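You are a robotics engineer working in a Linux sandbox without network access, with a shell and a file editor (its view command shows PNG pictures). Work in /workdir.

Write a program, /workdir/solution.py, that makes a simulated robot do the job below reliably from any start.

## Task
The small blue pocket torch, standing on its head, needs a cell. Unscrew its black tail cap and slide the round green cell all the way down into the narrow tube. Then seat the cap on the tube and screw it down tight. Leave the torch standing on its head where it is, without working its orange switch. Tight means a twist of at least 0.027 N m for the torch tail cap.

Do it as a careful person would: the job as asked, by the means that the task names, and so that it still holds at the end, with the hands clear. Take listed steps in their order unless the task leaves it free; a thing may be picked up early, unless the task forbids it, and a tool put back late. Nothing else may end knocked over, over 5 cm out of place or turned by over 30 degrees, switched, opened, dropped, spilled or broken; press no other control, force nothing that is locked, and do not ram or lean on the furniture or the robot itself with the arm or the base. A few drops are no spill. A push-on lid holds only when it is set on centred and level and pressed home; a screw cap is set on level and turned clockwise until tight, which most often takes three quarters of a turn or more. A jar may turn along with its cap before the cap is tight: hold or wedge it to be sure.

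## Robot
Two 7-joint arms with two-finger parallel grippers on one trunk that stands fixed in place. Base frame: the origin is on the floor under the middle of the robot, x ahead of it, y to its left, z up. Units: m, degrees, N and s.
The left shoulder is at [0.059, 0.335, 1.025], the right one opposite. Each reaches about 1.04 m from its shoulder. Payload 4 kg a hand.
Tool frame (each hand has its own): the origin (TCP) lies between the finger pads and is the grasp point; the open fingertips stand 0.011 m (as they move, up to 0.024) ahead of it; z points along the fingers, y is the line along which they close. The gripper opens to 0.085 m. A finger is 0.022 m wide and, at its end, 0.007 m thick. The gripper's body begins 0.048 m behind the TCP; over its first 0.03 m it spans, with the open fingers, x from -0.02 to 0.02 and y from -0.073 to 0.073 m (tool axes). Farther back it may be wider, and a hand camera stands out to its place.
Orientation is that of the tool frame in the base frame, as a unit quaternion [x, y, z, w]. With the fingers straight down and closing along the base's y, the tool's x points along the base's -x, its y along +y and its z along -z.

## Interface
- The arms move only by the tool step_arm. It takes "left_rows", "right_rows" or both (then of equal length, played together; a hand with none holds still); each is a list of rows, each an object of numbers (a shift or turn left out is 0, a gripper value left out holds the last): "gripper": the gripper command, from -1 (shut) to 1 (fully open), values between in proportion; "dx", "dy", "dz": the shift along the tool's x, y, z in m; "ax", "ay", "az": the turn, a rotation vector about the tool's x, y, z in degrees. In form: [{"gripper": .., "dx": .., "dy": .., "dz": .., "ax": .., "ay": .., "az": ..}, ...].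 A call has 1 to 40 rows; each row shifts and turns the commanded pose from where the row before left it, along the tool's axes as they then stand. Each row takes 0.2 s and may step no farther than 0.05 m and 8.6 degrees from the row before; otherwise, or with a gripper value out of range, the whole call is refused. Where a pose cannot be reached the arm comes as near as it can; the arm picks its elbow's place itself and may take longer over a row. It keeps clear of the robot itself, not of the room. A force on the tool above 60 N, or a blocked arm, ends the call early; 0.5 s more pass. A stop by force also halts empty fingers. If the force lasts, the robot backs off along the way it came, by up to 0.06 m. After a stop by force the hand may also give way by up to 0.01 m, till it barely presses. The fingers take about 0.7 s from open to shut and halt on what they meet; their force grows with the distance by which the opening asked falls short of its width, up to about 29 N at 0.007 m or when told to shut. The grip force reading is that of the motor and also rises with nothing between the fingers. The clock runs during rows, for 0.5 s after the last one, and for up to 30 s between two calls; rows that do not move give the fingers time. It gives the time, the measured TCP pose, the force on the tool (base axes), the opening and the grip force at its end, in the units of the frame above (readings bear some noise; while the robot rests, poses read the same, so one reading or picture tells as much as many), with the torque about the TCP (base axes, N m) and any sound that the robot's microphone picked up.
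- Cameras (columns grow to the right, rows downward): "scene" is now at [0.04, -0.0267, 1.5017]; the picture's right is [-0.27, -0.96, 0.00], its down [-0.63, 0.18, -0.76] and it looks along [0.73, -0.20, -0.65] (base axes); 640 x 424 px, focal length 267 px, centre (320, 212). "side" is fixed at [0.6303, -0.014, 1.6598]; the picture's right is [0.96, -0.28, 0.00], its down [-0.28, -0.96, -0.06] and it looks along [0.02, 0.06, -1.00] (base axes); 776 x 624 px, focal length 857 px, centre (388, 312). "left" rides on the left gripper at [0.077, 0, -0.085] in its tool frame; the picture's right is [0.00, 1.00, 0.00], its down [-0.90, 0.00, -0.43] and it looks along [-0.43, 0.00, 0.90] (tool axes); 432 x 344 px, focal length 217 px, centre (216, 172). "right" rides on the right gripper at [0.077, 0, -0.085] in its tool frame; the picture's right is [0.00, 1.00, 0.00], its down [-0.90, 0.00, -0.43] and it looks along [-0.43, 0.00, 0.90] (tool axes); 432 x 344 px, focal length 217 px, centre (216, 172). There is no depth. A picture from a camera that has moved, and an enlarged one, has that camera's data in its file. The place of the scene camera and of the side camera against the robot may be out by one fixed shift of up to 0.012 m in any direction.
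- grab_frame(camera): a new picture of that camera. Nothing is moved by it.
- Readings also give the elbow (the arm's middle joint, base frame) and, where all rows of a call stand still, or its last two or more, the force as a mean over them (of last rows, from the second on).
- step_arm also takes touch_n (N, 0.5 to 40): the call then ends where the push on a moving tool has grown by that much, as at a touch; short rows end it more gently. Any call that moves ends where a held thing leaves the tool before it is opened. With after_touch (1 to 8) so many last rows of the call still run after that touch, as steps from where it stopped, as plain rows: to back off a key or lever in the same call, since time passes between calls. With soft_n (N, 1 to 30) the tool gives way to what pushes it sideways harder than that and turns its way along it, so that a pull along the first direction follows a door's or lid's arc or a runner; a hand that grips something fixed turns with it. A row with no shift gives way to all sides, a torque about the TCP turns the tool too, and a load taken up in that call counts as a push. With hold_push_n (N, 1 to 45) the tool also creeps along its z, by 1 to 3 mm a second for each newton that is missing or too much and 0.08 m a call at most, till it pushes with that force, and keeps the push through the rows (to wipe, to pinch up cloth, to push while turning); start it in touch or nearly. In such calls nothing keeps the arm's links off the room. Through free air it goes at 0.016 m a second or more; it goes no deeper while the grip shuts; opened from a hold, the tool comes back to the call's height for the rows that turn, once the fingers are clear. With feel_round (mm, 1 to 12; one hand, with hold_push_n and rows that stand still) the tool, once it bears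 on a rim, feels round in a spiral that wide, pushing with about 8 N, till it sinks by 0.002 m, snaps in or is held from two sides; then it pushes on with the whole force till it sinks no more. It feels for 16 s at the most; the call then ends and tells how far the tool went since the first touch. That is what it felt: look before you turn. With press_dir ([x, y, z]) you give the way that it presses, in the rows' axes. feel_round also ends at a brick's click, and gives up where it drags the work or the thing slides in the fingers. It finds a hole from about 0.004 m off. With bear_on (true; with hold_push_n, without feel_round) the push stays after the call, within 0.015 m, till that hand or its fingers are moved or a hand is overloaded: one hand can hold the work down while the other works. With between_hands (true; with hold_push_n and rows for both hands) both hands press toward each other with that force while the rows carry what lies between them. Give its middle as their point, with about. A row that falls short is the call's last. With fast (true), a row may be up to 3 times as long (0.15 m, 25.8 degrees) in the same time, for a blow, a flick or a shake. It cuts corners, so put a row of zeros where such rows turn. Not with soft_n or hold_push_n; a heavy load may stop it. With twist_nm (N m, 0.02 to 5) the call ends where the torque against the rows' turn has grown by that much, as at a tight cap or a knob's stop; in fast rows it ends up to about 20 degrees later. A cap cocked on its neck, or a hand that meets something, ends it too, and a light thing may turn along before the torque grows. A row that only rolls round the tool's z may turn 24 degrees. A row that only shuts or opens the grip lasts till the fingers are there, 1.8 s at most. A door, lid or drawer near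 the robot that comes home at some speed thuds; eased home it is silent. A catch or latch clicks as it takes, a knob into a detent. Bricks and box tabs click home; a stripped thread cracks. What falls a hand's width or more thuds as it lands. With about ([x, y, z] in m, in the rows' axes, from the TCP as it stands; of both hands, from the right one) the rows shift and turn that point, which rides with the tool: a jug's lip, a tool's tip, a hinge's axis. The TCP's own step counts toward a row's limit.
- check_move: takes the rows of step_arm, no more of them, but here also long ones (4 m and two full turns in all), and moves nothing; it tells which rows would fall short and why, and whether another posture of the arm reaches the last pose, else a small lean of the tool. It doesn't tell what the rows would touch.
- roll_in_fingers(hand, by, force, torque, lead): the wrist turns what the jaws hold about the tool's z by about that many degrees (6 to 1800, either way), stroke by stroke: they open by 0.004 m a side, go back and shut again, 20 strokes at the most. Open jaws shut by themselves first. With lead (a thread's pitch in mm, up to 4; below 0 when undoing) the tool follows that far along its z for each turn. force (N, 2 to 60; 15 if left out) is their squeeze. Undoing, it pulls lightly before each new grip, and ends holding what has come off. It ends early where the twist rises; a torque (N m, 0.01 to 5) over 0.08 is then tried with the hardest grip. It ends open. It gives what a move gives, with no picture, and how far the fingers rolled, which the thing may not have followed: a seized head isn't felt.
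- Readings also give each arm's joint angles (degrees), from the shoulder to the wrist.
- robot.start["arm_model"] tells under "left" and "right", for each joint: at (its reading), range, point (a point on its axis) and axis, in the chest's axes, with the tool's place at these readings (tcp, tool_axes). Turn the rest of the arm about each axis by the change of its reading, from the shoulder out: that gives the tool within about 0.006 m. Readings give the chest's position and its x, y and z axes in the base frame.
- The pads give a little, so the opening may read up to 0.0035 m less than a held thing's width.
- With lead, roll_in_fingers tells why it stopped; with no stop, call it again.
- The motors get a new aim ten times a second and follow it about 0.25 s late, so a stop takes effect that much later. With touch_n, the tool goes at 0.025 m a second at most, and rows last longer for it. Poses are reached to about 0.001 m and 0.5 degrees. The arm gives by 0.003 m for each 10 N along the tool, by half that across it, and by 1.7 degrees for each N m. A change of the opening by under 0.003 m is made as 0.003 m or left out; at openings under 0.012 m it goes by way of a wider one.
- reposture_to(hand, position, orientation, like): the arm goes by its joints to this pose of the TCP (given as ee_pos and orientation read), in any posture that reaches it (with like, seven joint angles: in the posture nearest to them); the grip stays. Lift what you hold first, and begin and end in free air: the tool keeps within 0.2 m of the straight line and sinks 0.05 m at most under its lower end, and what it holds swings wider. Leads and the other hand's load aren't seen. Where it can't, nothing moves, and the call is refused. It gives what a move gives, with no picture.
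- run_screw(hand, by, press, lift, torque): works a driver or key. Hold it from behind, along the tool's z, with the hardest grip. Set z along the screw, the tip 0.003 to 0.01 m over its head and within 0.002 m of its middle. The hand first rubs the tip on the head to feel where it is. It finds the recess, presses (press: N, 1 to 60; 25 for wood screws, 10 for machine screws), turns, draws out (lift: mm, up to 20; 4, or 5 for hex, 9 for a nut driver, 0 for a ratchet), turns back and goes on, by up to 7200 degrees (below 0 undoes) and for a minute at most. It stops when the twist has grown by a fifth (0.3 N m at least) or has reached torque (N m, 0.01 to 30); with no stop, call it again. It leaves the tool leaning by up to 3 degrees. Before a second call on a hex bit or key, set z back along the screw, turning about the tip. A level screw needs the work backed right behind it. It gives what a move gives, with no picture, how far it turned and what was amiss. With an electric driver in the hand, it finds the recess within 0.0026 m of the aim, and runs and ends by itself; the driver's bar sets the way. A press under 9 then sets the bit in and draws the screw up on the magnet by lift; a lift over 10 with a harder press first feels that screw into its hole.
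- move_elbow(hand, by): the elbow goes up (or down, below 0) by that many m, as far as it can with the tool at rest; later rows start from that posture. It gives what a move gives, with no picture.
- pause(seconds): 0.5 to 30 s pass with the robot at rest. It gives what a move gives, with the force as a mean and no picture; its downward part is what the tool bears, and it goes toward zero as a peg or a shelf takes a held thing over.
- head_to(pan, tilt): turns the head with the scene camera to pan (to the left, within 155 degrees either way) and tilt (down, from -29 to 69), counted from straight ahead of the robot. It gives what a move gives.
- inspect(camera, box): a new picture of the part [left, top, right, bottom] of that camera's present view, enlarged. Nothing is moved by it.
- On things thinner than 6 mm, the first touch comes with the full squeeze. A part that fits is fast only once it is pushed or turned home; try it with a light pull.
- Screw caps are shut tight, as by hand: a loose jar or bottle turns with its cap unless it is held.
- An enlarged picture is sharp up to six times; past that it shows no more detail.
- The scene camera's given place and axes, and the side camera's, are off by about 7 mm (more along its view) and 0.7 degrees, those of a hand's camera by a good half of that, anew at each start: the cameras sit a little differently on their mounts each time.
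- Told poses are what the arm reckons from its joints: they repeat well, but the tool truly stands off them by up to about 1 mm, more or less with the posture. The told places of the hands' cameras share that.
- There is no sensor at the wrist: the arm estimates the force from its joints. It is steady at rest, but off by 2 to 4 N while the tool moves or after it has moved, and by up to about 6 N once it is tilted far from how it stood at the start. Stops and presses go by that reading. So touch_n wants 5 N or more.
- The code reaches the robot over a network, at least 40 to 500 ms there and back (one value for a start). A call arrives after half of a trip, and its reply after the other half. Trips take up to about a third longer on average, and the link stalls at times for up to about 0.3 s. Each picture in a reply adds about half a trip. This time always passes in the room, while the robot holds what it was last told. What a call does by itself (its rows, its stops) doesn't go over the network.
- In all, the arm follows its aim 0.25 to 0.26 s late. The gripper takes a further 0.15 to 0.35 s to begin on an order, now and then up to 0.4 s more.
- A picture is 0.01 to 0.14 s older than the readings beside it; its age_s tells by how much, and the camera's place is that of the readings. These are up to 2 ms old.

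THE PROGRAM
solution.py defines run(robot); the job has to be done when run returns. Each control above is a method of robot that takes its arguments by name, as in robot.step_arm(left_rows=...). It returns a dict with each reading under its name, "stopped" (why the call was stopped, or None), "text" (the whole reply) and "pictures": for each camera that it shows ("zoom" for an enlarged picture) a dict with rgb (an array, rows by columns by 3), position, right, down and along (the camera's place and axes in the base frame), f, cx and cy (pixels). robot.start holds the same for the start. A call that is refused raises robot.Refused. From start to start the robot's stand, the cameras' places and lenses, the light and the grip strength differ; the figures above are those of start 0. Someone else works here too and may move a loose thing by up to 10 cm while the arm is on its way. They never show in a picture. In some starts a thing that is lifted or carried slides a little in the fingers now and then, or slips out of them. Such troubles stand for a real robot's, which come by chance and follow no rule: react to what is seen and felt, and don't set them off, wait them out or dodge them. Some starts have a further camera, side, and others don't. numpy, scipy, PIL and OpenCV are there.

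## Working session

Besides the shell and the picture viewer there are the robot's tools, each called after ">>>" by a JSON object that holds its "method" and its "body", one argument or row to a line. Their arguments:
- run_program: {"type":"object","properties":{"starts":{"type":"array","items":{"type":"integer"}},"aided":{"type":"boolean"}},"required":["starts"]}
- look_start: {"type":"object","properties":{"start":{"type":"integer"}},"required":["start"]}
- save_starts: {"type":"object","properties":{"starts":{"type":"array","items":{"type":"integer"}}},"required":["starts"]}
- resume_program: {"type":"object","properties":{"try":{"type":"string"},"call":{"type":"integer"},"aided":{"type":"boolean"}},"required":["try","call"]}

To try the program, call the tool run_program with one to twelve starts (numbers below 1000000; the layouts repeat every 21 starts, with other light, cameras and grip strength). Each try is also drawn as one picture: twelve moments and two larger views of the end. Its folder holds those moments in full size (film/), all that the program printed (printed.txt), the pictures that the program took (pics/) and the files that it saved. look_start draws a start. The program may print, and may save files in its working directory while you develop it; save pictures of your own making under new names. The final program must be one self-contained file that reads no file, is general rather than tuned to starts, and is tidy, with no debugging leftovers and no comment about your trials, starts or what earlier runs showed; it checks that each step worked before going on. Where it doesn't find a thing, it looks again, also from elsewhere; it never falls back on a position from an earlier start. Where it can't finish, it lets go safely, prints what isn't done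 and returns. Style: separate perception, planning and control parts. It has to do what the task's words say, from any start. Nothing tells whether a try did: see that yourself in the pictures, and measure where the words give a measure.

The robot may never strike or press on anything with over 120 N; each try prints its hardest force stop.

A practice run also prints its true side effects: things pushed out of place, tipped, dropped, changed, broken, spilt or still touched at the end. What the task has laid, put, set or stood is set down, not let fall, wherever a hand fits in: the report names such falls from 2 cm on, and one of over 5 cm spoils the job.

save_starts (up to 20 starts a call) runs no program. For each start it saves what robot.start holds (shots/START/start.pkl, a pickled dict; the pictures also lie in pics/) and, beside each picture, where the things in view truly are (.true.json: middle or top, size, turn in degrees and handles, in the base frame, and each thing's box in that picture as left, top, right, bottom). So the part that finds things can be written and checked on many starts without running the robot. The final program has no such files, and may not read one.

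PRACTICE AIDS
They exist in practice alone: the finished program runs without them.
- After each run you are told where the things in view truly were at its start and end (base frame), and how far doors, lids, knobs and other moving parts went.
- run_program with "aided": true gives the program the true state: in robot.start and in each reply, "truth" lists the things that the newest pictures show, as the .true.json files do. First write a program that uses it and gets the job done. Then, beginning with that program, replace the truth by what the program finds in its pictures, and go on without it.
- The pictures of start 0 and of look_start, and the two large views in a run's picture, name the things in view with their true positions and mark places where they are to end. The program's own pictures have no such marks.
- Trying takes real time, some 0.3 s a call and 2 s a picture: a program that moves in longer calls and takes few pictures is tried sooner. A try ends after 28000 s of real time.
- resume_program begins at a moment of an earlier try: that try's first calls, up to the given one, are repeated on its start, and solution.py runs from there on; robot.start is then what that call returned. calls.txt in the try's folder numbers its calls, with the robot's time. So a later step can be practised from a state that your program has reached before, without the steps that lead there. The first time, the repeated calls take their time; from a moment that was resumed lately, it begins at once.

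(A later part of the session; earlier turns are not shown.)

```bash
cd /workdir; cat src/p0_head.py src/p1_geom.py src/p2_vision.py
```

```text
"""Put a cell into a pocket torch that stands on its head.

The left hand steadies the barrel. The right hand unscrews the tail cap, parks it, lowers the
cell into the tube, and screws the cap back on. Lengths are in metres and angles in degrees.
"""
from collections import namedtuple
from itertools import islice, product

import cv2
import numpy as np
from scipy.spatial import cKDTree
from scipy.spatial.transform import Rotation

UP = np.array([0.0, 0.0, 1.0])

# ---------------------------------------------------------------------------------------------
# Shapes of the parts and of the robot
# ---------------------------------------------------------------------------------------------

# The blue body of the torch, as (height over the bench, radius).
TORCH_PROFILE = ((0.0126, 0.0173), (0.015, 0.0173), (0.031, 0.012), (0.051, 0.012), (0.075, 0.0123))
MOUTH_HEIGHT, BARREL_RADIUS, BORE_RADIUS = 0.076, 0.012, 0.0085
SWITCH_HEIGHT, SWITCH_RADIUS = 0.042, 0.017
CAP_HEIGHT, CAP_RADIUS, THREAD_PITCH = 0.016, 0.0124, 0.002
CELL_LENGTH, CELL_RADIUS, CELL_BAND, CELL_PROUD = 0.050, 0.007, 0.008, 0.004

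SHOULDER, ARM_LENGTH, HAND_LENGTH = np.array([0.059, 0.335, 1.025]), 0.72, 0.31
FULL_OPENING, PAD_HALF_WIDTH, FINGER_LINK = 0.085, 0.011, 0.057
CAMERA_PLACE = np.array([0.077, 0.0, -0.085])
CAMERA_AXES = np.array([[0, 1, 0], [-0.9026, 0, -0.4305], [-0.4305, 0, 0.9026]]).T

# A round thing: its middle, and the way to the end that belongs on top.
Place = namedtuple("Place", "centre axis")
# A tool or a camera: its origin, and its axes as columns.
Frame = namedtuple("Frame", "position axes")


def unit(vector):
    return vector / np.maximum(np.linalg.norm(vector, axis=-1, keepdims=True), 1e-12)


def distance(a, b):
    return np.linalg.norm(a - b, axis=-1)


def heading(yaw):
    return np.array([np.cos(np.radians(yaw)), np.sin(np.radians(yaw)), 0.0])


def yaw_of(vector):
    return np.degrees(np.arctan2(vector[1], vector[0]))


def wrapped(angle):
    return (angle + 180.0) % 360.0 - 180.0


def angle_between(a, b):
    return np.degrees(np.arccos(np.clip(unit(a) @ unit(b), -1.0, 1.0)))


def rotation(axis, angle):
    return Rotation.from_rotvec(unit(axis) * np.radians(angle)).as_matrix()


def swing(a, b):
    """The least rotation that takes one direction to another."""
    return rotation(np.cross(a, b), angle_between(a, b))


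def spokes(axis, count):
    """Unit vectors all round an axis."""
    angles = np.linspace(0, 2 * np.pi, count, endpoint=False)
    first = unit(np.cross(axis, UP if abs(axis[2]) < 0.9 else heading(0)))
    return np.outer(np.cos(angles), first) + np.outer(np.sin(angles), np.cross(axis, first))


def shifted(frame, shift):
    return Frame(frame.position + shift, frame.axes)


def to_tool(frame, place):
    return Place((place.centre - frame.position) @ frame.axes, place.axis @ frame.axes)


def from_tool(frame, place):
    return Place(frame.position + frame.axes @ place.centre, frame.axes @ place.axis)


def cylinder_points(place, length, radius):
    ring = radius * spokes(place.axis, 10)
    levels = np.linspace(-length / 2, length / 2, int(length / 0.008) + 2)
    return np.vstack([place.centre + level * place.axis + ring for level in levels])


def torch_points(mouth, proud):
    """Points on the torch, with whatever stands so far proud of its mouth."""
    barrel = Place(mouth + (proud - 0.03) / 2 * UP, UP)
    head = Place(mouth - (MOUTH_HEIGHT - 0.023) * UP, UP)
    return np.vstack([cylinder_points(barrel, proud + 0.03, CAP_RADIUS), cylinder_points(head, 0.046, 0.018)])


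# ---------------------------------------------------------------------------------------------
# Perception: pictures, colours and the fitting of outlines
# ---------------------------------------------------------------------------------------------

def ramp(value, low, high):
    return np.clip((value - low) / (high - low), 0.0, 1.0)


def blue(rgb):
    r, g, b = np.moveaxis(rgb, -1, 0)
    return ramp((b - r) / (b + r + 0.05), 0.08, 0.28) * ramp((b - g) / (b + 0.03), 0.03, 0.17)


def green(rgb):
    r, g, b = np.moveaxis(rgb, -1, 0)
    return ramp((g - np.maximum(r, b)) / (g + 0.05), 0.06, 0.28)


def orange(rgb):
    r, g, b = np.moveaxis(rgb, -1, 0)
    return ramp((r - np.maximum(g, b)) / (r + 0.05), 0.2, 0.45)


def dark(rgb):
    return ramp(rgb.max(axis=-1), 0.6, 0.2)


def black(rgb):
    return dark(rgb) * (1 - blue(rgb)) * (1 - green(rgb))


def grey_finger(rgb):
    return ramp(rgb.max(axis=-1), 1.0, 0.4)


class View:
    """A picture, balanced so that the bench is white, with its camera's place and lens."""

    def __init__(self, picture, origin=None, axes=None):
        told = np.column_stack([picture["right"], picture["down"], picture["along"]])
        self.origin = np.array(picture["position"], float) if origin is None else origin
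        self.axes = told if axes is None else axes
        self.focal, self.middle = picture["f"], np.array([picture["cx"], picture["cy"]]) - 0.5
        rgb = cv2.GaussianBlur(np.asarray(picture["rgb"], np.float32), (0, 0), 0.7)
        self.size = np.array(rgb.shape[1::-1])
        pixels = rgb[::4, ::4].reshape(-1, 3)
        pixels = pixels[pixels.max(axis=1) < max(245.0, np.percentile(pixels, 60))]
        floor = pixels.min(axis=1)
        self.rgb = rgb / np.median(pixels[floor >= np.percentile(floor, 70)], axis=0)

    def depth(self, points):
        return (points - self.origin) @ self.axes[:, 2]

    def scale(self, point):
        """Pixels per metre at a point."""
        return self.focal / self.depth(point)

    def project(self, points):
        local = (points - self.origin) @ self.axes
        return self.middle + self.focal * local[..., :2] / np.maximum(local[..., 2:], 1e-3)

    def ray(self, pixels):
        flat = (np.asarray(pixels, float) - self.middle) / self.focal
        return flat @ self.axes[:, :2].T + self.axes[:, 2]

    def on_level(self, pixels, height):
        ray = self.ray(pixels)
        return self.origin + ray * (height - self.origin[2]) / np.minimum(ray[..., 2:], -1e-3)

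    def inside(self, pixels, margin=0.0):
        return np.all((pixels >= margin) & (pixels <= self.size - 1 - margin), axis=-1)

    def sample(self, pixels):
        grid = np.asarray(pixels, np.float32).reshape(-1, pixels.shape[-2], 2)
        colours = cv2.remap(self.rgb, grid, None, cv2.INTER_LINEAR, borderMode=cv2.BORDER_REPLICATE)
        return colours.reshape(*pixels.shape[:-1], 3)

    def colours_at(self, points):
        return self.sample(self.project(points))


# Points on an expected edge, the way it runs, the way out of its region and that region's colour.
Edge = namedtuple("Edge", "points tangents outward tint")


def side_edges(eye, start, start_radius, end, end_radius, tint, count=14):
    """The two flanks of a cone or cylinder."""
    axis = unit(end - start)
    slope = (end_radius - start_radius) / np.linalg.norm(end - start)
    height = (eye - start) @ axis
    across = eye - start - height * axis
    cosine = (start_radius + slope * height) / max(np.linalg.norm(across), 1e-9)
    if abs(cosine) > 0.9:
        return []
    edges, share = [], np.linspace(0.08, 0.92, count)[:, None]
    for sign in (1, -1):
        out = cosine * unit(across) + sign * np.sqrt(1 - cosine ** 2) * np.cross(axis, unit(across))
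        a, b = start + start_radius * out, end + end_radius * out
        edges.append(Edge(a + share * (b - a), np.tile(unit(b - a), (count, 1)),
                          np.tile(out, (count, 1)), tint))
    return edges


def rim_edges(eye, centre, axis, radius, tint, half, outward=None, count=40):
    """The near (half=1), far (-1) or whole (0) part of a circle."""
    out = spokes(axis, count)
    points = centre + radius * out
    if half:
        keep = half * np.sum(out * unit(eye - points), axis=1) > (0.12 if half > 0 else 0.0)
        out, points = out[keep], points[keep]
    way = out if outward is None else np.tile(outward, (len(out), 1))
    return [Edge(points, np.cross(axis, out), way * np.sign(radius), tint)] if len(out) else []


def cap_edges(place, eye):
    toward = place.axis * np.sign((eye - place.centre) @ place.axis)
    near, far = (place.centre + s * toward * (CAP_HEIGHT / 2 - 0.0002) for s in (1, -1))
    return (side_edges(eye, far, CAP_RADIUS, near, CAP_RADIUS, black, 10)
            + rim_edges(eye, near, toward, CAP_RADIUS - 0.0001, black, -1, count=48)
            + rim_edges(eye, far, toward, CAP_RADIUS - 0.0001, black, 1, -toward, count=48))


def cell_edges(place, eye):
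    top, tip = (place.centre + s * place.axis * (CELL_LENGTH / 2 - 0.0005) for s in (1, -1))
    seam = tip + CELL_BAND * place.axis
    return (side_edges(eye, seam, CELL_RADIUS, top, CELL_RADIUS, green, 24)
            + side_edges(eye, tip, CELL_RADIUS, seam, CELL_RADIUS, black, 5)
            + rim_edges(eye, seam, place.axis, CELL_RADIUS, green, 1, -place.axis, 24)
            + rim_edges(eye, top, place.axis, CELL_RADIUS, green, 1, place.axis, 24)
            + rim_edges(eye, tip, place.axis, CELL_RADIUS, black, 1, -place.axis, 24))


def body_edges(place, eye):
    """The blue body of the torch; here and below, the torch's place is that of its mouth."""
    rings = [(place.centre + (h - MOUTH_HEIGHT) * place.axis, r) for h, r in TORCH_PROFILE]
    edges = rim_edges(eye, rings[0][0], place.axis, rings[0][1], blue, 1, -place.axis, 56)
    for low, high, count in zip(rings, rings[1:], (2, 8, 10, 10)):
        edges += side_edges(eye, *low, *high, blue, count)
    return edges


def mouth_edges(place, eye):
    return (rim_edges(eye, place.centre, place.axis, BARREL_RADIUS, blue, -1, count=64)
            + rim_edges(eye, place.centre, place.axis, -BORE_RADIUS, blue, 0, count=64))


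def open_torch_edges(place, eye):
    return body_edges(place, eye) + mouth_edges(place, eye)


def capped_torch_edges(place, eye):
    cap = Place(place.centre + (CAP_HEIGHT / 2 + 0.0003) * place.axis, place.axis)
    return body_edges(place, eye) + cap_edges(cap, eye)


def finger_edges(place, _eye):
    """The open pads, placed by the point between their tips and the line along which they close."""
    axes, edges = swing(np.array([0.0, 1.0, 0.0]), place.axis), []
    for side in (1, -1):
        mirror = np.array([1, side, 1]) / 1000
        for start, end, out in (((-7, 42.8, 0), (7, 42.8, 0), (0, -1, 0)),
                                ((9.7, 44, -1), (9.7, 48.8, -1), (1, 0, 0)),
                                ((-10.6, 42.8, -6), (-10.6, 42.8, -30), (0, -1, 0))):
            points = place.centre + np.linspace(start * mirror, end * mirror, 12) @ axes.T
            ways = [np.tile(unit(way), (12, 1)) for way in (points[-1] - points[0], axes @ (out * mirror))]
            edges.append(Edge(points, *ways, grey_finger))
    return edges


def find_edge(view, edge, reach):
    """Search across an expected edge; gives its normals, the offsets in pixels and their worth."""
    pixels = view.project(edge.points)
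    along = unit(view.project(edge.points + 1e-4 * edge.tangents) - pixels)
    normals = along[:, ::-1] * [1, -1]
    normals *= np.sign(np.sum(normals * (view.project(edge.points + 1e-4 * edge.outward) - pixels),
                              axis=1, keepdims=True))
    half, pad = int(max(2.0, reach * view.scale(edge.points.mean(axis=0))) * 2), 6
    steps = np.arange(-half - pad, half + pad + 1) / 2
    line = pixels[:, None] + steps[None, :, None] * normals[:, None]
    colours = sum(view.sample(line + s * along[:, None]) for s in (-1, 0, 1)) / 3
    tint, at = edge.tint(colours), np.arange(pad, len(steps) - pad)
    change = np.linalg.norm(colours[:, 2:] - colours[:, :-2], axis=2)
    gate = np.clip(sum(tint[:, at - k] - tint[:, at + k] for k in (3, 4, 5, 6)) / 4, 0, 1)
    best = np.argmax(change[:, at - 1] * gate, axis=1)
    offsets, worth = steps[at[best]], ramp(gate[np.arange(len(best)), best], 0.15, 0.5)
    for _ in range(3):
        pull = change ** 2 * np.exp(-(steps[1:-1] - offsets[:, None]) ** 2 / 2) + 1e-15
        offsets = pull @ steps[1:-1] / pull.sum(axis=1)
    return normals, offsets, worth * view.inside(pixels, 4)


def slides(*directions):
    return [np.r_[direction, 0, 0, 0] for direction in directions]


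def turns(*axes):
    """Turns, scaled to move a thing's ends about as far as a unit slide."""
    return [np.r_[0, 0, 0, 40.0 * np.asarray(axis)] for axis in axes]


ON_BENCH = slides(*np.eye(3)[:2])
ANYWHERE = slides(*np.eye(3))


def align(views, edges_of, place, freedom, reach=0.003):
    """Move a shape along the given freedoms until its edges lie on those in the pictures.

    Gives its place and the share of its outline that was matched.
    """
    basis = np.array(freedom, float).T
    for width in np.geomspace(reach, 0.0006, 7):
        slopes, misses, worths = [], [], []
        for view in views:
            for edge in edges_of(place, view.origin):
                normals, offsets, worth = find_edge(view, edge, width)
                pixels, scale = view.project(edge.points), view.scale(edge.points)
                push = normals @ view.axes[:, :2].T - np.outer(
                    np.sum(normals * (pixels - view.middle), axis=1) / view.focal, view.axes[:, 2])
                slopes.append(np.hstack([push, np.cross(edge.points - place.centre, push)]) @ basis)
                misses.append(offsets / scale)
                worths.append(worth)
        slopes, misses, worths = np.vstack(slopes), np.hstack(misses), np.hstack(worths)
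        step = np.zeros(basis.shape[1])
        for _ in range(6):
            weights = worths / (1 + ((misses - slopes @ step) / (0.35 * width)) ** 2)
            normal = slopes.T @ (weights[:, None] * slopes) + 0.02 * np.eye(len(step))
            step = np.linalg.solve(normal, slopes.T @ (weights * misses))
        motion = basis @ step
        place = Place(place.centre + motion[:3], Rotation.from_rotvec(motion[3:]).apply(place.axis))
    tolerance = max(0.0005, 0.8 / min(view.scale(place.centre) for view in views))
    return place, float(np.mean(worths * (abs(misses - slopes @ step) < tolerance)))
```

```bash
cd /workdir; cat src/p3_find.py src/p4_plan.py
```

```text
# ---------------------------------------------------------------------------------------------
# Perception: finding and measuring things
# ---------------------------------------------------------------------------------------------

# A loose part; tinted is how far the middle of its coloured surface lies from its own middle.
Kind = namedtuple("Kind", "name length radius edges tint tinted")
CAP = Kind("cap", CAP_HEIGHT, CAP_RADIUS, cap_edges, black, 0.0)
CELL = Kind("cell", CELL_LENGTH, CELL_RADIUS, cell_edges, green, CELL_BAND / 2)


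def stands(axis):
    return abs(axis[2]) > 0.5


def resting(kind, spot, axis, bench):
    height = kind.length / 2 if stands(axis) else kind.radius
    return Place(np.array([spot[0], spot[1], bench + height]), axis)


def blobs(view, tint, gap):
    """The pixels of each patch of a colour, with gaps of so many pixels filled in."""
    kernel = cv2.getStructuringElement(cv2.MORPH_ELLIPSE, (int(gap) | 1,) * 2)
    mask = cv2.morphologyEx((tint(view.rgb) > 0.65).astype(np.uint8), cv2.MORPH_CLOSE, kernel)
    _, labels, boxes, _ = cv2.connectedComponentsWithStats(mask)
    for label, (left, top, width, height, area) in enumerate(boxes):
        if label and area >= 20:
            rows, columns = np.nonzero(labels[top:top + height, left:left + width] == label)
            yield np.column_stack([columns + left, rows + top])


def camera_mount(picture):
    """Where a hand's camera truly sits in its tool frame, judged by the open fingers."""
    view = View(picture, CAMERA_PLACE, CAMERA_AXES)
    seen = tips = Place(np.array([0.0, 0.0, 0.0103]), np.array([0.0, 1.0, 0.0]))
    for reach in (0.010, 0.005):
        seen, match = align([view], finger_edges, seen, ANYWHERE + turns(CAMERA_AXES[:, 2]), reach)
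    back = swing(seen.axis, tips.axis)
    return Frame(tips.centre + back @ (CAMERA_PLACE - seen.centre), back @ CAMERA_AXES), match


def find_torch(view, edges_of, expected=None):
    """The mouth of the upright torch, or None; with nothing expected, its size gives its distance."""
    guesses = [] if expected is None else [expected]
    drop = MOUTH_HEIGHT - 0.037
    for pixels in blobs(view, blue, 3):
        ray = view.ray(pixels.mean(axis=0))
        if expected is None:
            steep = abs(unit(ray)[2])
            area = 0.00165 * np.sqrt(1 - steep ** 2) + 0.00035 * steep
            middle = view.origin + ray * view.focal * np.sqrt(area * np.linalg.norm(ray) / len(pixels))
        else:
            middle = view.on_level(pixels.mean(axis=0), expected[2] - drop)
        area = len(pixels) / view.scale(middle) ** 2
        if 0.0003 < area < 0.004 and np.hypot(*middle[:2]) < 1.2 and 0.4 < middle[2] < 1.2:
            guesses.append(middle + drop * UP)
    best, best_match = None, 0.45
    for guess in guesses:
        place = Place(guess, UP)
        for reach in (0.012, 0.006):
            place, match = align([view], edges_of, place, ANYWHERE, reach)
        if match > best_match and (expected is None or abs(place.centre[2] - expected[2]) < 0.035):
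            best, best_match = place.centre, match
    return best


def patches(view, kind, bench, near):
    """Middle and yaw of each patch on the bench with the part's colour and size, nearest first."""
    found = []
    for pixels in blobs(view, kind.tint, 0.004 * max(view.scale(near), 1000)):
        flat = view.on_level(pixels, bench + kind.radius)
        middle = flat.mean(axis=0)
        share = len(pixels) / view.scale(middle) ** 2 / (2 * kind.radius * kind.length)
        if 0.2 < share < 2.6 and distance(middle, near) < 0.35:
            found.append((middle, cv2.minAreaRect((1000 * flat[:, :2]).astype(np.float32))[2]))
    return sorted(found, key=lambda patch: distance(patch[0], near))


def find_loose(view, kind, bench, near, believed=None):
    """The place of the cap or the cell at rest on the bench in an enlarged view, or None."""
    guesses = [] if believed is None else [believed]
    for middle, yaw in patches(view, kind, bench, near)[:2]:
        for axis in [heading(yaw + turn) for turn in (0, 90, 180, 270)] + [UP, -UP]:
            level = resting(kind, middle, axis, bench).centre[2] + kind.tinted * axis[2]
            spot = view.on_level(view.project(middle), level) - kind.tinted * axis
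            guesses.append(resting(kind, spot, axis, bench))
    fits = [align([view], kind.edges, guess, ON_BENCH + turns(UP), 0.004) for guess in guesses]
    place, match = max(fits, key=lambda fit: fit[1], default=(None, 0.0))
    if match < 0.6:
        return None
    if kind is CELL:
        return place
    return cap_sense(view, place, believed)


def cap_sense(view, cap, believed):
    """Tell the cap's closed end from its open one, which its outline doesn't."""
    sight = unit(view.origin - cap.centre)
    toward = cap.axis * np.sign(sight @ cap.axis)
    if sight @ toward > 0.4:
        return Place(cap.centre, -toward if hollow_look(view, cap) > 0.09 else toward)
    if believed is not None and abs(believed.axis @ cap.axis) > 0.7:
        return Place(cap.centre, cap.axis * np.sign(believed.axis @ cap.axis))
    return Place(cap.centre, cap.axis * (-1 if cap.axis @ heading(PICK_YAW) > 0 else 1))


def hollow_look(view, cap):
    """How uneven the end of the cap is that faces the camera: the closed end is plain."""
    toward = cap.axis * np.sign((view.origin - cap.centre) @ cap.axis)
    disc = np.vstack([radius * spokes(toward, 48) for radius in np.linspace(0.001, 0.0105, 20)])
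    shade = view.colours_at(cap.centre + toward * CAP_HEIGHT / 2 + disc).mean(axis=1)
    terms = np.column_stack([np.ones(len(disc)), disc])
    plain = terms @ np.linalg.lstsq(terms, shade, rcond=1e-6)[0]
    return float(np.std(shade - plain) / (np.median(shade) + 0.05))


def ring_share(view, tint, centre, radius):
    """How much of the near side of a level ring has a colour."""
    out = spokes(UP, 36)
    out = out[out @ unit((view.origin - centre) * [1, 1, 0]) > 0.5]
    return float(np.mean(tint(view.colours_at(centre + radius * out))))


def switch_bearing(view, mouth):
    """Which way the orange switch points, or None where it is hidden."""
    out = spokes(UP, 360)
    out = out[out @ (view.origin - mouth) > 0]
    heights = SWITCH_HEIGHT - MOUTH_HEIGHT + np.linspace(-0.007, 0.007, 15)
    points = mouth + SWITCH_RADIUS * out + heights[:, None, None] * UP
    weights = orange(view.colours_at(points)).mean(axis=0)
    return yaw_of(weights @ out) if weights.sum() > 1.5 else None


def bench_clutter(view, bench, middle, known):
    """Points round the work where the bench isn't seen to be bare, apart from the known things."""
    steps = np.arange(-0.3, 0.301, 0.01)
    grid = np.array([[middle[0] + x, middle[1] + y, bench] for x, y in product(steps, steps)])
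    pixels, scale = view.project(grid), view.scale(middle)
    kernel = np.ones((int(0.01 * scale) | 1,) * 2, np.uint8)
    low, high = (spread(view.rgb.min(axis=2), kernel) for spread in (cv2.erode, cv2.dilate))
    taken = (low < 0.6) | ((low < 0.75) & (high - low > 0.22))
    columns, rows = np.clip(pixels, 0, view.size - 1).astype(int).T
    strange = cKDTree(view.project(known)).query(pixels)[0] > 0.022 * scale
    return grid[(taken[rows, columns] | ~view.inside(pixels)) & strange]


# ---------------------------------------------------------------------------------------------
# Planning: tool poses, clearances, routes and grips
# ---------------------------------------------------------------------------------------------

PICK_YAW = 55.0     # the right hand takes a lying part best when it points this way along it
HOVER = 0.035       # the height over a grip from which the hand takes its last look
FINGERTIPS = np.array([0.0, 0.0, 0.02])

# A way to hold a part: the tool's frame and angles, the width between the pads, the part in the tool.
Grip = namedtuple("Grip", "frame yaw pitch width held cost")
# Turns of the cap: the right hand swings about the torch between two yaws.
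Stroke = namedtuple("Stroke", "pitch low high")


def tool_axes(yaw, pitch):
    """Pads closing level, fingers leaning toward the yaw; at a positive pitch the camera is on top."""
    sine, cosine = np.sin(np.radians(pitch)), np.cos(np.radians(pitch))
    x, z = cosine * heading(yaw) + sine * UP, sine * heading(yaw) - cosine * UP
    return np.column_stack([x, np.cross(z, x), z])


def easy_yaw(side):
    """The yaw in the middle of a wrist's range; side is 1 for the left arm and -1 for the right."""
    return -30.0 * side


def attitude(axes, side):
    """The tool's yaw and the bearing of its lean, both from the easy yaw, and how far it leans."""
    z = axes[:, 2]
    yaws = np.array([yaw_of(swing(z, -UP) @ axes[:, 0]), yaw_of(z)])
    return np.r_[wrapped(yaws - easy_yaw(side)), angle_between(z, -UP)]


def glide(start, goal, side, pivot=FINGERTIPS, step=0.04, turn=8.0):
    """Frames from one to another in which a point of the tool runs straight and the wrist unwinds."""
    first, last = attitude(start.axes, side), attitude(goal.axes, side)
    if first[2] < 1.5:
        first[1] = last[1]
    ends = [frame.position + frame.axes @ pivot for frame in (start, goal)]

    def at(share):
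        yaw, bearing, lean = first + share * (last - first) + [easy_yaw(side), easy_yaw(side), 0]
        axes = rotation(np.cross(heading(bearing), UP), lean) @ tool_axes(yaw, 0)
        return Frame(ends[0] + share * (ends[1] - ends[0]) - axes @ pivot, axes)

    probes = [start] + [at(share) for share in np.linspace(0.125, 1, 8)]
    count = max(max(distance(a.position, b.position) / step,
                    np.degrees(Rotation.from_matrix(a.axes.T @ b.axes).magnitude()) / turn)
                for a, b in zip(probes, probes[1:]))
    count = max(1, int(np.ceil(8 * count)))
    return [at(k / count) for k in range(1, count)] + [goal]


def fingertip(opening):
    return 0.024 - FINGER_LINK + np.sqrt(FINGER_LINK ** 2 - (opening / 2 - 0.0056) ** 2)


def hand_boxes(opening):
    """The hand and wrist as boxes in the tool frame, each by its lowest and highest corner."""
    tip, gap = fingertip(opening), opening / 2
    boxes = [((-0.020, -0.060, -0.100), (0.020, 0.060, -0.048)),
             ((-0.042, -0.042, -0.300), (0.042, 0.042, -0.078)),
             ((0.040, -0.016, -0.105), (0.093, 0.016, -0.068)),
             ((-0.066, -0.020, -0.135), (-0.040, 0.020, -0.090)),
             ((0.040, -0.047, -0.180), (0.080, 0.047, -0.135))]
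    for half, thick, back, front in ((PAD_HALF_WIDTH, 0.008, tip - 0.014, tip),
                                     (PAD_HALF_WIDTH, 0.015, tip - 0.038, tip - 0.014),
                                     (0.019, 0.033, -0.06, tip - 0.040)):
        boxes += [((-half, gap, back), (half, gap + thick, front)),
                  ((-half, -gap - thick, back), (half, -gap, front))]
    return np.array(boxes)


def hand_points(frame, opening):
    points = []
    for low, high in hand_boxes(opening):
        spacing = 0.008 if np.prod(high - low) < 2e-5 else 0.018
        points += product(*(np.linspace(a, b, int((b - a) / spacing) + 2) for a, b in zip(low, high)))
    return frame.position + np.array(points) @ frame.axes.T


def hand_gap(frame, opening, points):
    boxes, local = hand_boxes(opening), (points - frame.position) @ frame.axes
    outside = np.maximum(np.maximum(boxes[:, :1] - local, local - boxes[:, 1:]), 0)
    return np.sqrt(np.min(np.sum(outside ** 2, axis=-1), initial=1.0))


def hand_bottom(frame, opening):
    return frame.position[2] + (hand_boxes(opening) * frame.axes[2]).min(axis=1).sum(axis=1).min()


def pinch(point, yaw, pitch, width, floor):
    """The tool frame whose pads close on a point and reach down to the height of the floor."""
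    sine, cosine = abs(np.sin(np.radians(pitch))), np.cos(np.radians(pitch))
    across = min((point[2] - floor) / (sine + cosine), PAD_HALF_WIDTH)
    depth = (point[2] - floor - across * sine) / cosine
    pad = np.array([np.sign(pitch) * (across - PAD_HALF_WIDTH), 0.0, fingertip(width) - depth])
    axes = tool_axes(yaw, pitch)
    return Frame(point - axes @ pad, axes)


def cap_pinch(cap_bottom, yaw, pitch):
    return pinch(cap_bottom + 0.013 * UP, yaw, pitch, 2 * CAP_RADIUS, cap_bottom[2] + 0.002)


def carrying(held, centre, axes):
    """The tool frame that puts the middle of a held part at a point."""
    return Frame(centre - axes @ held.centre, axes)


def approach_opening(width):
    return width + 0.018


def effort(kind, place):
    """A rough measure of the handling that a part at rest needs before it can go to the torch."""
    if place.axis[2] < -0.5:
        return 5.0
    if place.axis[2] > 0.5:
        return 0.0 if kind is CAP else 2.0
    return (kind is CAP) + max(0.0, abs(wrapped(yaw_of(-place.axis) - PICK_YAW)) - 15) / 60


class Workspace:
    """What one hand can reach, and what it has to keep clear of."""

    def __init__(self, side, bench, obstacles, clutter):
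        self.side, self.bench, self.obstacles, self.clutter = side, bench, obstacles, clutter
        self.tree = cKDTree(obstacles)

    def reaches(self, frame):
        wrist = frame.position - HAND_LENGTH * frame.axes[:, 2]
        if not 0.33 < distance(wrist, SHOULDER * [1, self.side, 1]) < ARM_LENGTH:
            return False
        yaw, bearing, lean = attitude(frame.axes, self.side)
        return abs(yaw) < 171 and (abs(bearing) < 100 or lean < 20)

    def room(self, frame, opening, load=None):
        """The gap to the nearest obstacle and the height over the bench, of the hand and its load."""
        gap, bottom = hand_gap(frame, opening, self.obstacles), hand_bottom(frame, opening)
        if load is not None:
            points = frame.position + load @ frame.axes.T
            gap, bottom = min(gap, self.tree.query(points)[0].min()), min(bottom, points[:, 2].min())
        return np.array([gap, bottom - self.bench])

    def allows(self, frame, opening, gap=0.004):
        return self.reaches(frame) and np.all(self.room(frame, opening) > [gap, 0.0002])

    def allows_descent(self, frame, opening, gap=0.004):
        return all(self.allows(shifted(frame, h * UP), opening, gap) for h in (0, HOVER / 2, HOVER))

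    def route(self, start, goal, opening, load=None):
        """Waypoints to a goal with as little lifting as keeps everything clear, or None."""
        ends = np.minimum(self.room(start, opening, load), self.room(goal, opening, load))
        needed = np.minimum(0.75 * ends - 1e-4, [0.010, 0.02 if load is None else 0.005])
        pivot = FINGERTIPS if load is None else load.mean(axis=0)
        lifts = (0.0, 0.015, 0.04, 0.08, 0.13, 0.2)
        for rise, fall in sorted(product(lifts, lifts), key=sum):
            stops = [shifted(start, rise * UP)] * (rise > 0) + [shifted(goal, fall * UP)] * (fall > 0)
            stops = [start] + stops + [goal]
            frames = (frame for a, b in zip(stops, stops[1:])
                      for frame in glide(a, b, self.side, pivot, 0.015, 10.0))
            if all(self.reaches(f) and np.all(self.room(f, opening, load) > needed) for f in frames):
                return stops[1:]
        return None

    def viewpoints(self, target, span, slant, yaw):
        """Frames from which the hand's camera sees a point, slanting about so far from straight down."""
        choices = product(np.arange(-90, 91, 15.0), (0, 12, -12, 24), (0, 0.05))
        for turn, more, farther in sorted(choices, key=lambda c: abs(c[0]) + 3 * abs(c[1]) + 900 * c[2]):
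            axes = tool_axes(yaw + turn, 25.5 + slant + more)
            frame = Frame(target - axes @ ((span + farther) * CAMERA_AXES[:, 2] + CAMERA_PLACE), axes)
            if self.allows(frame, FULL_OPENING, 0.015) and self.room(frame, FULL_OPENING)[1] > 0.04:
                yield frame

    def barrel_grips(self, mouth):
        """Nearly level grips on the barrel, between the cap and the switch."""
        for yaw in (-70, -60, -80, -50, -40):
            axes = tool_axes(yaw, 80)
            frame = Frame(mouth - 0.0145 * UP - 0.010 * axes[:, 2], axes)
            if self.allows(frame, 0.06) and self.allows(shifted(frame, -0.07 * axes[:, 2]), FULL_OPENING):
                yield frame

    def strokes(self, mouth):
        """Wide swings about the cap, the most upright first."""
        for span, pitch in product((75, 55, 35), (30, 38, 46, 54)):
            for low in sorted(range(-30, 96 - span, 10), key=abs):
                frames = [cap_pinch(mouth, yaw, pitch) for yaw in np.linspace(low, low + span, 5)]
                if all(self.allows_descent(frame, 0.036, 0.002) for frame in frames):
                    yield Stroke(pitch, low, low + span)

    def free_spots(self, kind, mouth):
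        """Bare places on the bench near the torch, on the right hand's side, the best first."""
        crowd = [cKDTree(np.vstack([points[:, :2], [[9.0, 9.0]]])) for points in (self.clutter, self.obstacles)]
        ranked = []
        for span, yaw in product((0.07, 0.095, 0.12, 0.15), range(-180, 1, 15)):
            spot = mouth + span * heading(yaw)
            bare, clear = (tree.query(spot[:2])[0] - max(kind.length / 2, kind.radius) for tree in crowd)
            if bare > 0.02 and clear > (0.035 if kind is CAP else 0.06):
                ranked.append((span - 0.6 * min(bare, 0.08) - 0.3 * min(clear, 0.07)
                               + 0.0002 * abs(yaw + 105), spot))
        return [spot for _, spot in sorted(ranked, key=lambda entry: entry[0])]

    def grips(self, kind, place):
        """The ways to take a part off the bench, the plainest first."""
        floor, options = self.bench + 0.001, []
        if stands(place.axis):
            top = place.centre + kind.length / 2 * UP
            floor = top[2] - 0.014
            for yaw, back in product(range(-180, 180, 15), (0, 0.004, 0.007)):
                options.append((yaw, top - 0.003 * UP, back, 2 * kind.radius, 100 * back))
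        else:
            along = yaw_of(-place.axis)
            shifts = (0, 0.004, 0.008) if kind is CAP else (0, 0.018)
            for turn, back in product((0, 180), shifts):
                options.append((along + turn, place.centre, back, 2 * kind.radius, 20 * back))
            options += [(along + turn, place.centre, 0, kind.length, 0.2) for turn in (90, -90)]
        found = []
        for (yaw, point, back, width, cost), pitch in product(options, (30, 42, 55, -35, -55)):
            frame = pinch(point - back * np.sign(pitch) * heading(yaw), yaw, pitch, width, floor)
            if self.allows_descent(frame, approach_opening(width)):
                crowded = hand_gap(frame, approach_opening(width), self.clutter + 0.012 * UP) < 0.008
                cost += 10 * crowded + 0.3 * (pitch < 0) + abs(pitch) / 200
                cost += abs(attitude(frame.axes, self.side)[1]) / 400
                found.append(Grip(frame, yaw, pitch, width, to_tool(frame, place), cost))
        return sorted(found, key=lambda grip: grip.cost)

    def deliveries(self, kind, grip, mouth):
        """Frames that hold a gripped part upright at its depth in or on the tube, the best first."""
        lower_end = mouth + (THREAD_PITCH if kind is CAP else -0.028) * UP
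        for pitch in (grip.pitch,) if kind is CAP else (grip.pitch, grip.pitch - 90):
            for bearing in sorted(range(-30, 91, 15), key=lambda yaw: abs(yaw - 20)):
                axes = tool_axes(bearing + 180 * (pitch < 0), pitch)
                frame = carrying(grip.held, lower_end + kind.length / 2 * UP, axes)
                if (abs(pitch) < 56 and (axes @ grip.held.axis)[2] > 0.99
                        and hand_bottom(frame, grip.width) > mouth[2] + 0.001
                        and self.allows_descent(frame, grip.width + 0.012, 0.002)):
                    yield frame

    def placings(self, kind, grips, spots):
        """Ways to set a part down in a handier place or posture, as (grip, frame), the best first."""
        ranked = []
        for grip, tumble, yaw in product(grips, (0, -90, 90), range(-180, 180, 15)):
            axes = tool_axes(yaw, grip.pitch + tumble)
            if abs(grip.pitch + tumble) > 61 or abs(wrapped(yaw_of(axes[:, 2]) - easy_yaw(self.side))) > 80:
                continue
            for rank, spot in enumerate(spots):
                place = resting(kind, spot, axes @ grip.held.axis, self.bench)
                cost = (effort(kind, place) + grip.cost + abs(wrapped(yaw - grip.yaw)) / 600
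                        + 0.2 * bool(tumble) + 0.05 * rank)
                ranked.append((cost, grip, carrying(grip.held, place.centre, axes)))
        for _, grip, frame in sorted(ranked, key=lambda entry: entry[0]):
            if self.allows_descent(frame, approach_opening(grip.width)):
                yield grip, frame
```

```bash
cd /workdir; cat src/p5_arm.py; cat dev/hooks.py; cat build.sh; cat dev/lib.py
```

```text
# ---------------------------------------------------------------------------------------------
# Control: the robot's arms and cameras
# ---------------------------------------------------------------------------------------------

class Setback(Exception):
    """A step didn't work out, and can be tried anew after a fresh look."""


class Link:
    """The robot, with its latest readings."""

    def __init__(self, robot):
        self.robot, self.latest = robot, robot.start

    def call(self, control, **arguments):
        self.latest = getattr(self.robot, control)(**arguments)
        return self.latest["stopped"]

    def picture(self, camera, pixel=None, half_height=None):
        """A camera's whole picture, or the part round a pixel enlarged."""
        if pixel is None:
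            return self.robot.grab_frame(camera=camera)["pictures"][camera]
        size = np.array(np.shape(self.robot.start["pictures"][camera]["rgb"])[1::-1])
        half = size / 2 * np.clip(2 * half_height / size[1], 1 / 6, 1)
        middle = np.clip(pixel, half, size - half)
        box = [int(round(edge)) for edge in (*(middle - half), *(middle + half))]
        return self.robot.inspect(camera=camera, box=box)["pictures"]["zoom"]


class Arm:
    """One arm: where it has been sent, what it carries, and its camera."""

    def __init__(self, link, name):
        self.link, self.name, self.side = link, name, 1 if name == "left" else -1
        self.mount, self.mount_match = Frame(CAMERA_PLACE, CAMERA_AXES), 0.0
        self.offset = np.zeros(3)    # from the arm's own reckoning to the place both arms agree on
        self.bias = np.zeros(3)      # from its position readings to the place its pictures tell
        self.frame, self.opening = self.measured(), self.reading("width")
        self.kind = self.held = None

    def reading(self, key):
        return self.link.latest[f"{self.name}_{key}"]

    def measured(self):
        return Frame(self.reading("ee_pos") + self.bias + self.offset,
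                     Rotation.from_quat(self.reading("orientation")).as_matrix())

    def load(self):
        """Points on the carried part, in the tool frame."""
        return self.kind and cylinder_points(self.held, self.kind.length, self.kind.radius)

    def calibrate(self):
        """Find the camera on its mount, unless that is well known; the fingers must be wide open."""
        if self.mount_match < 0.75:
            mount, match = camera_mount(self.link.picture(self.name, np.array([216, 220]), 90))
            if match > max(self.mount_match, 0.4):
                self.mount, self.mount_match = mount, match

    def look(self, target=None, radius=0.035):
        """A view from the hand's camera: all of it, or enlarged round a point."""
        pixel = half_height = None
        if target is not None:
            lens = self.link.robot.start["pictures"][self.name]
            local = ((target - self.frame.position) @ self.frame.axes - self.mount.position) @ self.mount.axes
            scale = lens["f"] / max(local[2], 0.03)
            pixel, half_height = [lens["cx"], lens["cy"]] + scale * local[:2], scale * radius
        picture = self.link.picture(self.name, pixel, half_height)
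        told = np.column_stack([picture["right"], picture["down"], picture["along"]])
        axes = Rotation.from_matrix(told @ CAMERA_AXES.T).as_matrix()
        position = picture["position"] - axes @ CAMERA_PLACE
        self.bias, self.frame = position - self.reading("ee_pos"), Frame(position + self.offset, axes)
        return View(picture, self.frame.position + axes @ self.mount.position, axes @ self.mount.axes)

    def path(self, stops, step=0.04, turn=8.0, pivot=None):
        if pivot is None:
            pivot = self.held.centre if self.kind else FINGERTIPS
        return [frame for a, b in zip([self.frame] + stops, stops)
                for frame in glide(a, b, self.side, pivot, step, turn)]

    def rows(self, frames):
        rows = []
        for a, b in zip([self.frame] + frames, frames):
            turn = np.degrees(Rotation.from_matrix(a.axes.T @ b.axes).as_rotvec())
            values = np.r_[(b.position - a.position) @ a.axes, turn]
            rows.append(dict(zip(("dx", "dy", "dz", "ax", "ay", "az"), values.tolist())))
        return rows

    def can_pass(self, stops):
        """Ask the robot whether the arm can go through these frames."""
        frames = self.path(stops, 0.1, 25.0)
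        frames = frames[::-1][::int(np.ceil(len(frames) / 40))][::-1]
        try:
            reply = self.link.robot.check_move(**{f"{self.name}_rows": self.rows(frames)})
        except self.link.robot.Refused:
            return False
        return "fall short" not in reply["text"]

    def send(self, rows, **stops):
        stopped = self.link.call("step_arm", **{f"{self.name}_rows": rows}, **stops)
        if stopped:
            self.frame = self.measured()
        if self.kind and ("left the tool" in (stopped or "") or self.reading("width") < 0.007):
            name, self.kind = self.kind.name, None
            raise Setback(f"the {name} slipped out of the fingers")
        if stopped and not (stops and "as much as was asked" in stopped):
            raise Setback(f"the {self.name} arm {stopped}")
        return bool(stopped)

    def move(self, stops, opening=None, step=0.04, settle=1, pivot=None):
        """Go through some frames, and make sure of having arrived."""
        frames = self.path(stops, step, pivot=pivot)
        frames += frames[-1:] * settle
        for first in range(0, len(frames), 40):
            rows = self.rows(frames[first:first + 40])
            if opening is not None:
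                rows[0]["gripper"], self.opening = 2 * opening / FULL_OPENING - 1, opening
            self.frame = frames[first:first + 40][-1]
            self.send(rows)
            actual = self.measured()
            if (distance(actual.position, self.frame.position) > 0.008
                    or Rotation.from_matrix(actual.axes.T @ self.frame.axes).magnitude() > np.radians(3.5)):
                self.frame = actual
                raise Setback(f"the {self.name} arm fell short")

    def feel_to(self, goal, force=6.0):
        """Creep toward a frame till something is touched; gives the distance that is left."""
        for _ in range(2):
            rows = self.rows(self.path([goal], 0.004))
            self.frame = goal
            if not self.send(rows, touch_n=force) or distance(self.frame.position, goal.position) < 0.003:
                break
        return distance(self.frame.position, goal.position)

    def open(self, opening):
        self.kind, self.opening = None, opening
        self.send([{"gripper": 2 * opening / FULL_OPENING - 1}])

    def close_on(self, width, what):
        self.send([{"gripper": -1}])
        self.opening = self.reading("width")
        if abs(self.opening - width) > 0.0035:
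            self.open(min(approach_opening(width), FULL_OPENING))
            raise Setback(f"the {self.name} hand didn't get hold of the {what}")

    def keep_elbow_up(self):
        sag = SHOULDER[2] + 0.03 - self.reading("elbow")[2]
        if sag > 0:
            self.link.call("move_elbow", hand=self.name, by=float(sag + 0.08))




# ======== DEV HOOKS ========
import pickle as _pk, time as _time, functools as _ft, traceback as _tb
np.set_printoptions(precision=1,suppress=True,linewidth=200)
_S=dict(n=0,job=None,truth={},depth=0,views=[])
def _t(): return _S['job'].link.latest['time']
def _note(reply):
    for t in reply.get('truth') or []: _S['truth'][t['name']]=t
def _tr(name):
    t=_S['truth'].get(name); return t and f"{np.array(t['centre'])*1000} y{t.get('yaw')} t{t.get('tilt')}"
def _fmt(v):
    if isinstance(v,Place): return f"{v.centre*1000} ax(y{yaw_of(v.axis):.0f} t{angle_between(v.axis,UP):.1f})"
    if isinstance(v,Frame): return f"F{v.position*1000} {attitude(v.axes,-1)+[30,30,0]}"
    if isinstance(v,Grip): return f"G(y{v.yaw:.0f} p{v.pitch} w{v.width} c{v.cost:.2f})"
    if isinstance(v,Kind): return v.name
    if isinstance(v,Arm): return v.name
    if isinstance(v,np.ndarray): return str(v*1000) if v.ndim==1 else '[..]'
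    if isinstance(v,float): return f"{v:.4g}"
    if isinstance(v,View): return f"v{v.n}"
    return str(v)[:40]
_vi=View.__init__
def _vinit(s,picture,origin=None,axes=None):
    _vi(s,picture,origin,axes); _S['n']+=1; s.n=_S['n']
    _pk.dump(dict(pic={k:v for k,v in picture.items() if k!='rgb'},png=cv2.imencode('.png',np.asarray(picture['rgb']))[1],origin=s.origin,axes=s.axes,truth=dict(_S['truth']),
        mouth=_S['job'] and _S['job'].mouth,arms=_S['job'] and {a.name:(tuple(a.frame),a.opening,a.held and tuple(a.held)) for a in (_S['job'].left,_S['job'].right)}),open(f'v{s.n:03d}.pkl','wb'))
View.__init__=_vinit
_al=align
def align(views,edges_of,place,freedom,reach=0.003):
    out=_al(views,edges_of,place,freedom,reach); _S['last']=out
    _S['views'].append(([v.n for v in views],[v.origin for v in views],edges_of.__name__,tuple(out[0]),out[1],_S.get('fn')))
    return out
def _wrap(cls,name,extra=None):
    f=getattr(cls,name)
    def g(s,*a,**k):
        t0=_time.process_time(); _S['depth']+=1; old=_S.get('fn'); _S['fn']=name; r='EXC'
        try:
            r=f(s,*a,**k); return r
        finally:
            _S['depth']-=1; _S['fn']=old
            print(f"{_t():6.1f} {' '*_S['depth']}{name}({' '.join(map(_fmt,a))}) -> {_fmt(r)} {extra(s,*a) if extra and not (isinstance(r,str) and r=='EXC') else ''} v{_S['n']} cpu{_time.process_time()-t0:.1f}")
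    setattr(cls,name,g)
_N={'cap':'torch tail cap','cell':'rechargeable cell'}
_q=lambda: f"q{_S['last'][1]:.2f}"
_wrap(Job,'search_torch'); _wrap(Job,'see_torch',lambda s,a:f"{s.mouth*1000} {_q()} T {_tr('pocket torch')}")
_wrap(Job,'study',lambda s,a,k,n:f"{_fmt(s.loose.get(k))} T {_tr(_N[k.name])}")
_wrap(Job,'see_held',lambda s,k:f"{_q()} off {(from_tool(s.right.frame,s.right.held).centre-s.mouth)*1000} T {_tr(_N[k.name])}")
_wrap(Job,'see_cap',lambda s:f"{_q()} off {(_S['last'][0].centre-s.mouth)*1000} T {_tr(_N['cap'])}")
_wrap(Job,'see_switch',lambda s:f"T {_S['truth'].get('pocket torch',{}).get('yaw')} cap {_S['truth'].get(_N['cap'],{}).get('yaw')} Tz {s.left.reading('wrist_torque')[2]} {s.right.reading('wrist_torque')[2]}")
_el=lambda s,*a:f"elbows {s.left.reading('elbow')[2]:.2f} {s.right.reading('elbow')[2]:.2f} q7 {s.left.reading('joint angles')[6]} {s.right.reading('joint angles')[6]}"
for _n in ('survey','steady_torch','unscrew','bring_over_mouth','screw_down','pick_up','put_down','clear_hands'): _wrap(Job,_n,_el)
for _n in ('tube_state','search','rearrange','cap_comes_off','release_torch'): _wrap(Job,_n)
_wrap(Job,'reach_cap',lambda s,*a:str(s.stroke)); _wrap(Arm,'feel_to'); _wrap(Arm,'calibrate',lambda s:f"{s.name} {(s.mount.position-CAMERA_PLACE)*1000} {s.mount_match:.2f}")
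for _n in ('hollow_look','ring_share'):
    def _mk(f):
        def g(*a):
            r=f(*a); print(f"         {f.__name__} v{a[0].n} {r:.3f}"); return r
        return g
    globals()[_n]=_mk(globals()[_n])
_ji=Job.__init__
def _jinit(s,robot): _S['job']=None; _ji(s,robot); _S['job']=s
Job.__init__=_jinit
class _Robot:
    def __init__(s,r): s._r=r; s.start=r.start; s.Refused=r.Refused; _note(r.start)
    def __getattr__(s,n):
        def g(**k):
            r=getattr(s._r,n)(**k); _note(r)
            if n=='check_move' and 'every row' not in r['text']: print('        check_move:',r['text'][:150].replace('\n',' '))
            if r.get('stopped') and 'as much as' not in r['stopped']: print('        stopped:',r['stopped'][:110])
            for l in r['text'].split('\n'):
                if 'sound' in l or 'heard' in l: print('        ',l[:100])
            return r
        return g
_run=run
def run(robot):
    import sys,io
    real=sys.stdout; buf=io.StringIO(); sys.stdout=buf
    try: (globals().get('scenario') or _run)(_Robot(robot))
    except Exception: print(_tb.format_exc())
    finally:
        sys.stdout=real; open('log.txt','w').write(buf.getvalue()); _pk.dump(_S['views'],open('fits.pkl','wb'))
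        L=buf.getvalue().split('\n'); print(sum(l.startswith('Setback') for l in L),'setbacks;',L[-2][:150])
#!/bin/bash
cd /workdir; cat src/p*.py > clean.py
if [ "$1" = clean ]; then cp clean.py solution.py; else cat clean.py dev/hooks.py $1 > solution.py; fi
python -c "import solution" && wc -l clean.py
import pickle,glob,sys,os,json
def _load(*parts):
    g={}
    exec(compile(''.join(open(f).read() for f in sorted(glob.glob('/workdir/src/p*.py')) if not parts or any(p in f for p in parts)),'src','exec'),g); return g
globals().update({k:v for k,v in _load().items() if not k.startswith('__')})
np.set_printoptions(precision=2,suppress=True,linewidth=200)
def pic(f): return pickle.load(open(f,'rb'))['pic']
def overlay(view,edges,z=2,reach=None):
    im=cv2.resize((np.clip(view.rgb*200,0,255)).astype(np.uint8)[...,::-1],None,fx=z,fy=z,interpolation=cv2.INTER_CUBIC)
    for e in edges:
        n,o,w=find_edge(view,e,reach or 0.0006)
        for p,ww,oo in zip(view.project(e.points),w,o):
            q=(p+0.5)*z-0.5
            if np.abs(q).max()<1e4: cv2.circle(im,(int(q[0]*16),int(q[1]*16)),24,(0,255,255) if ww>0.5 else (0,0,255),-1,cv2.LINE_AA,4)
    return im
def tile(ims,cols,out='/workdir/viz/m.png'):
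    H=max(i.shape[0] for i in ims);W=max(i.shape[1] for i in ims)
    ims=[cv2.copyMakeBorder(i,0,H-i.shape[0],0,W-i.shape[1],0) for i in ims]
    while len(ims)%cols: ims.append(np.zeros_like(ims[0]))
    cv2.imwrite(out,np.vstack([np.hstack(ims[i:i+cols]) for i in range(0,len(ims),cols)]))
```

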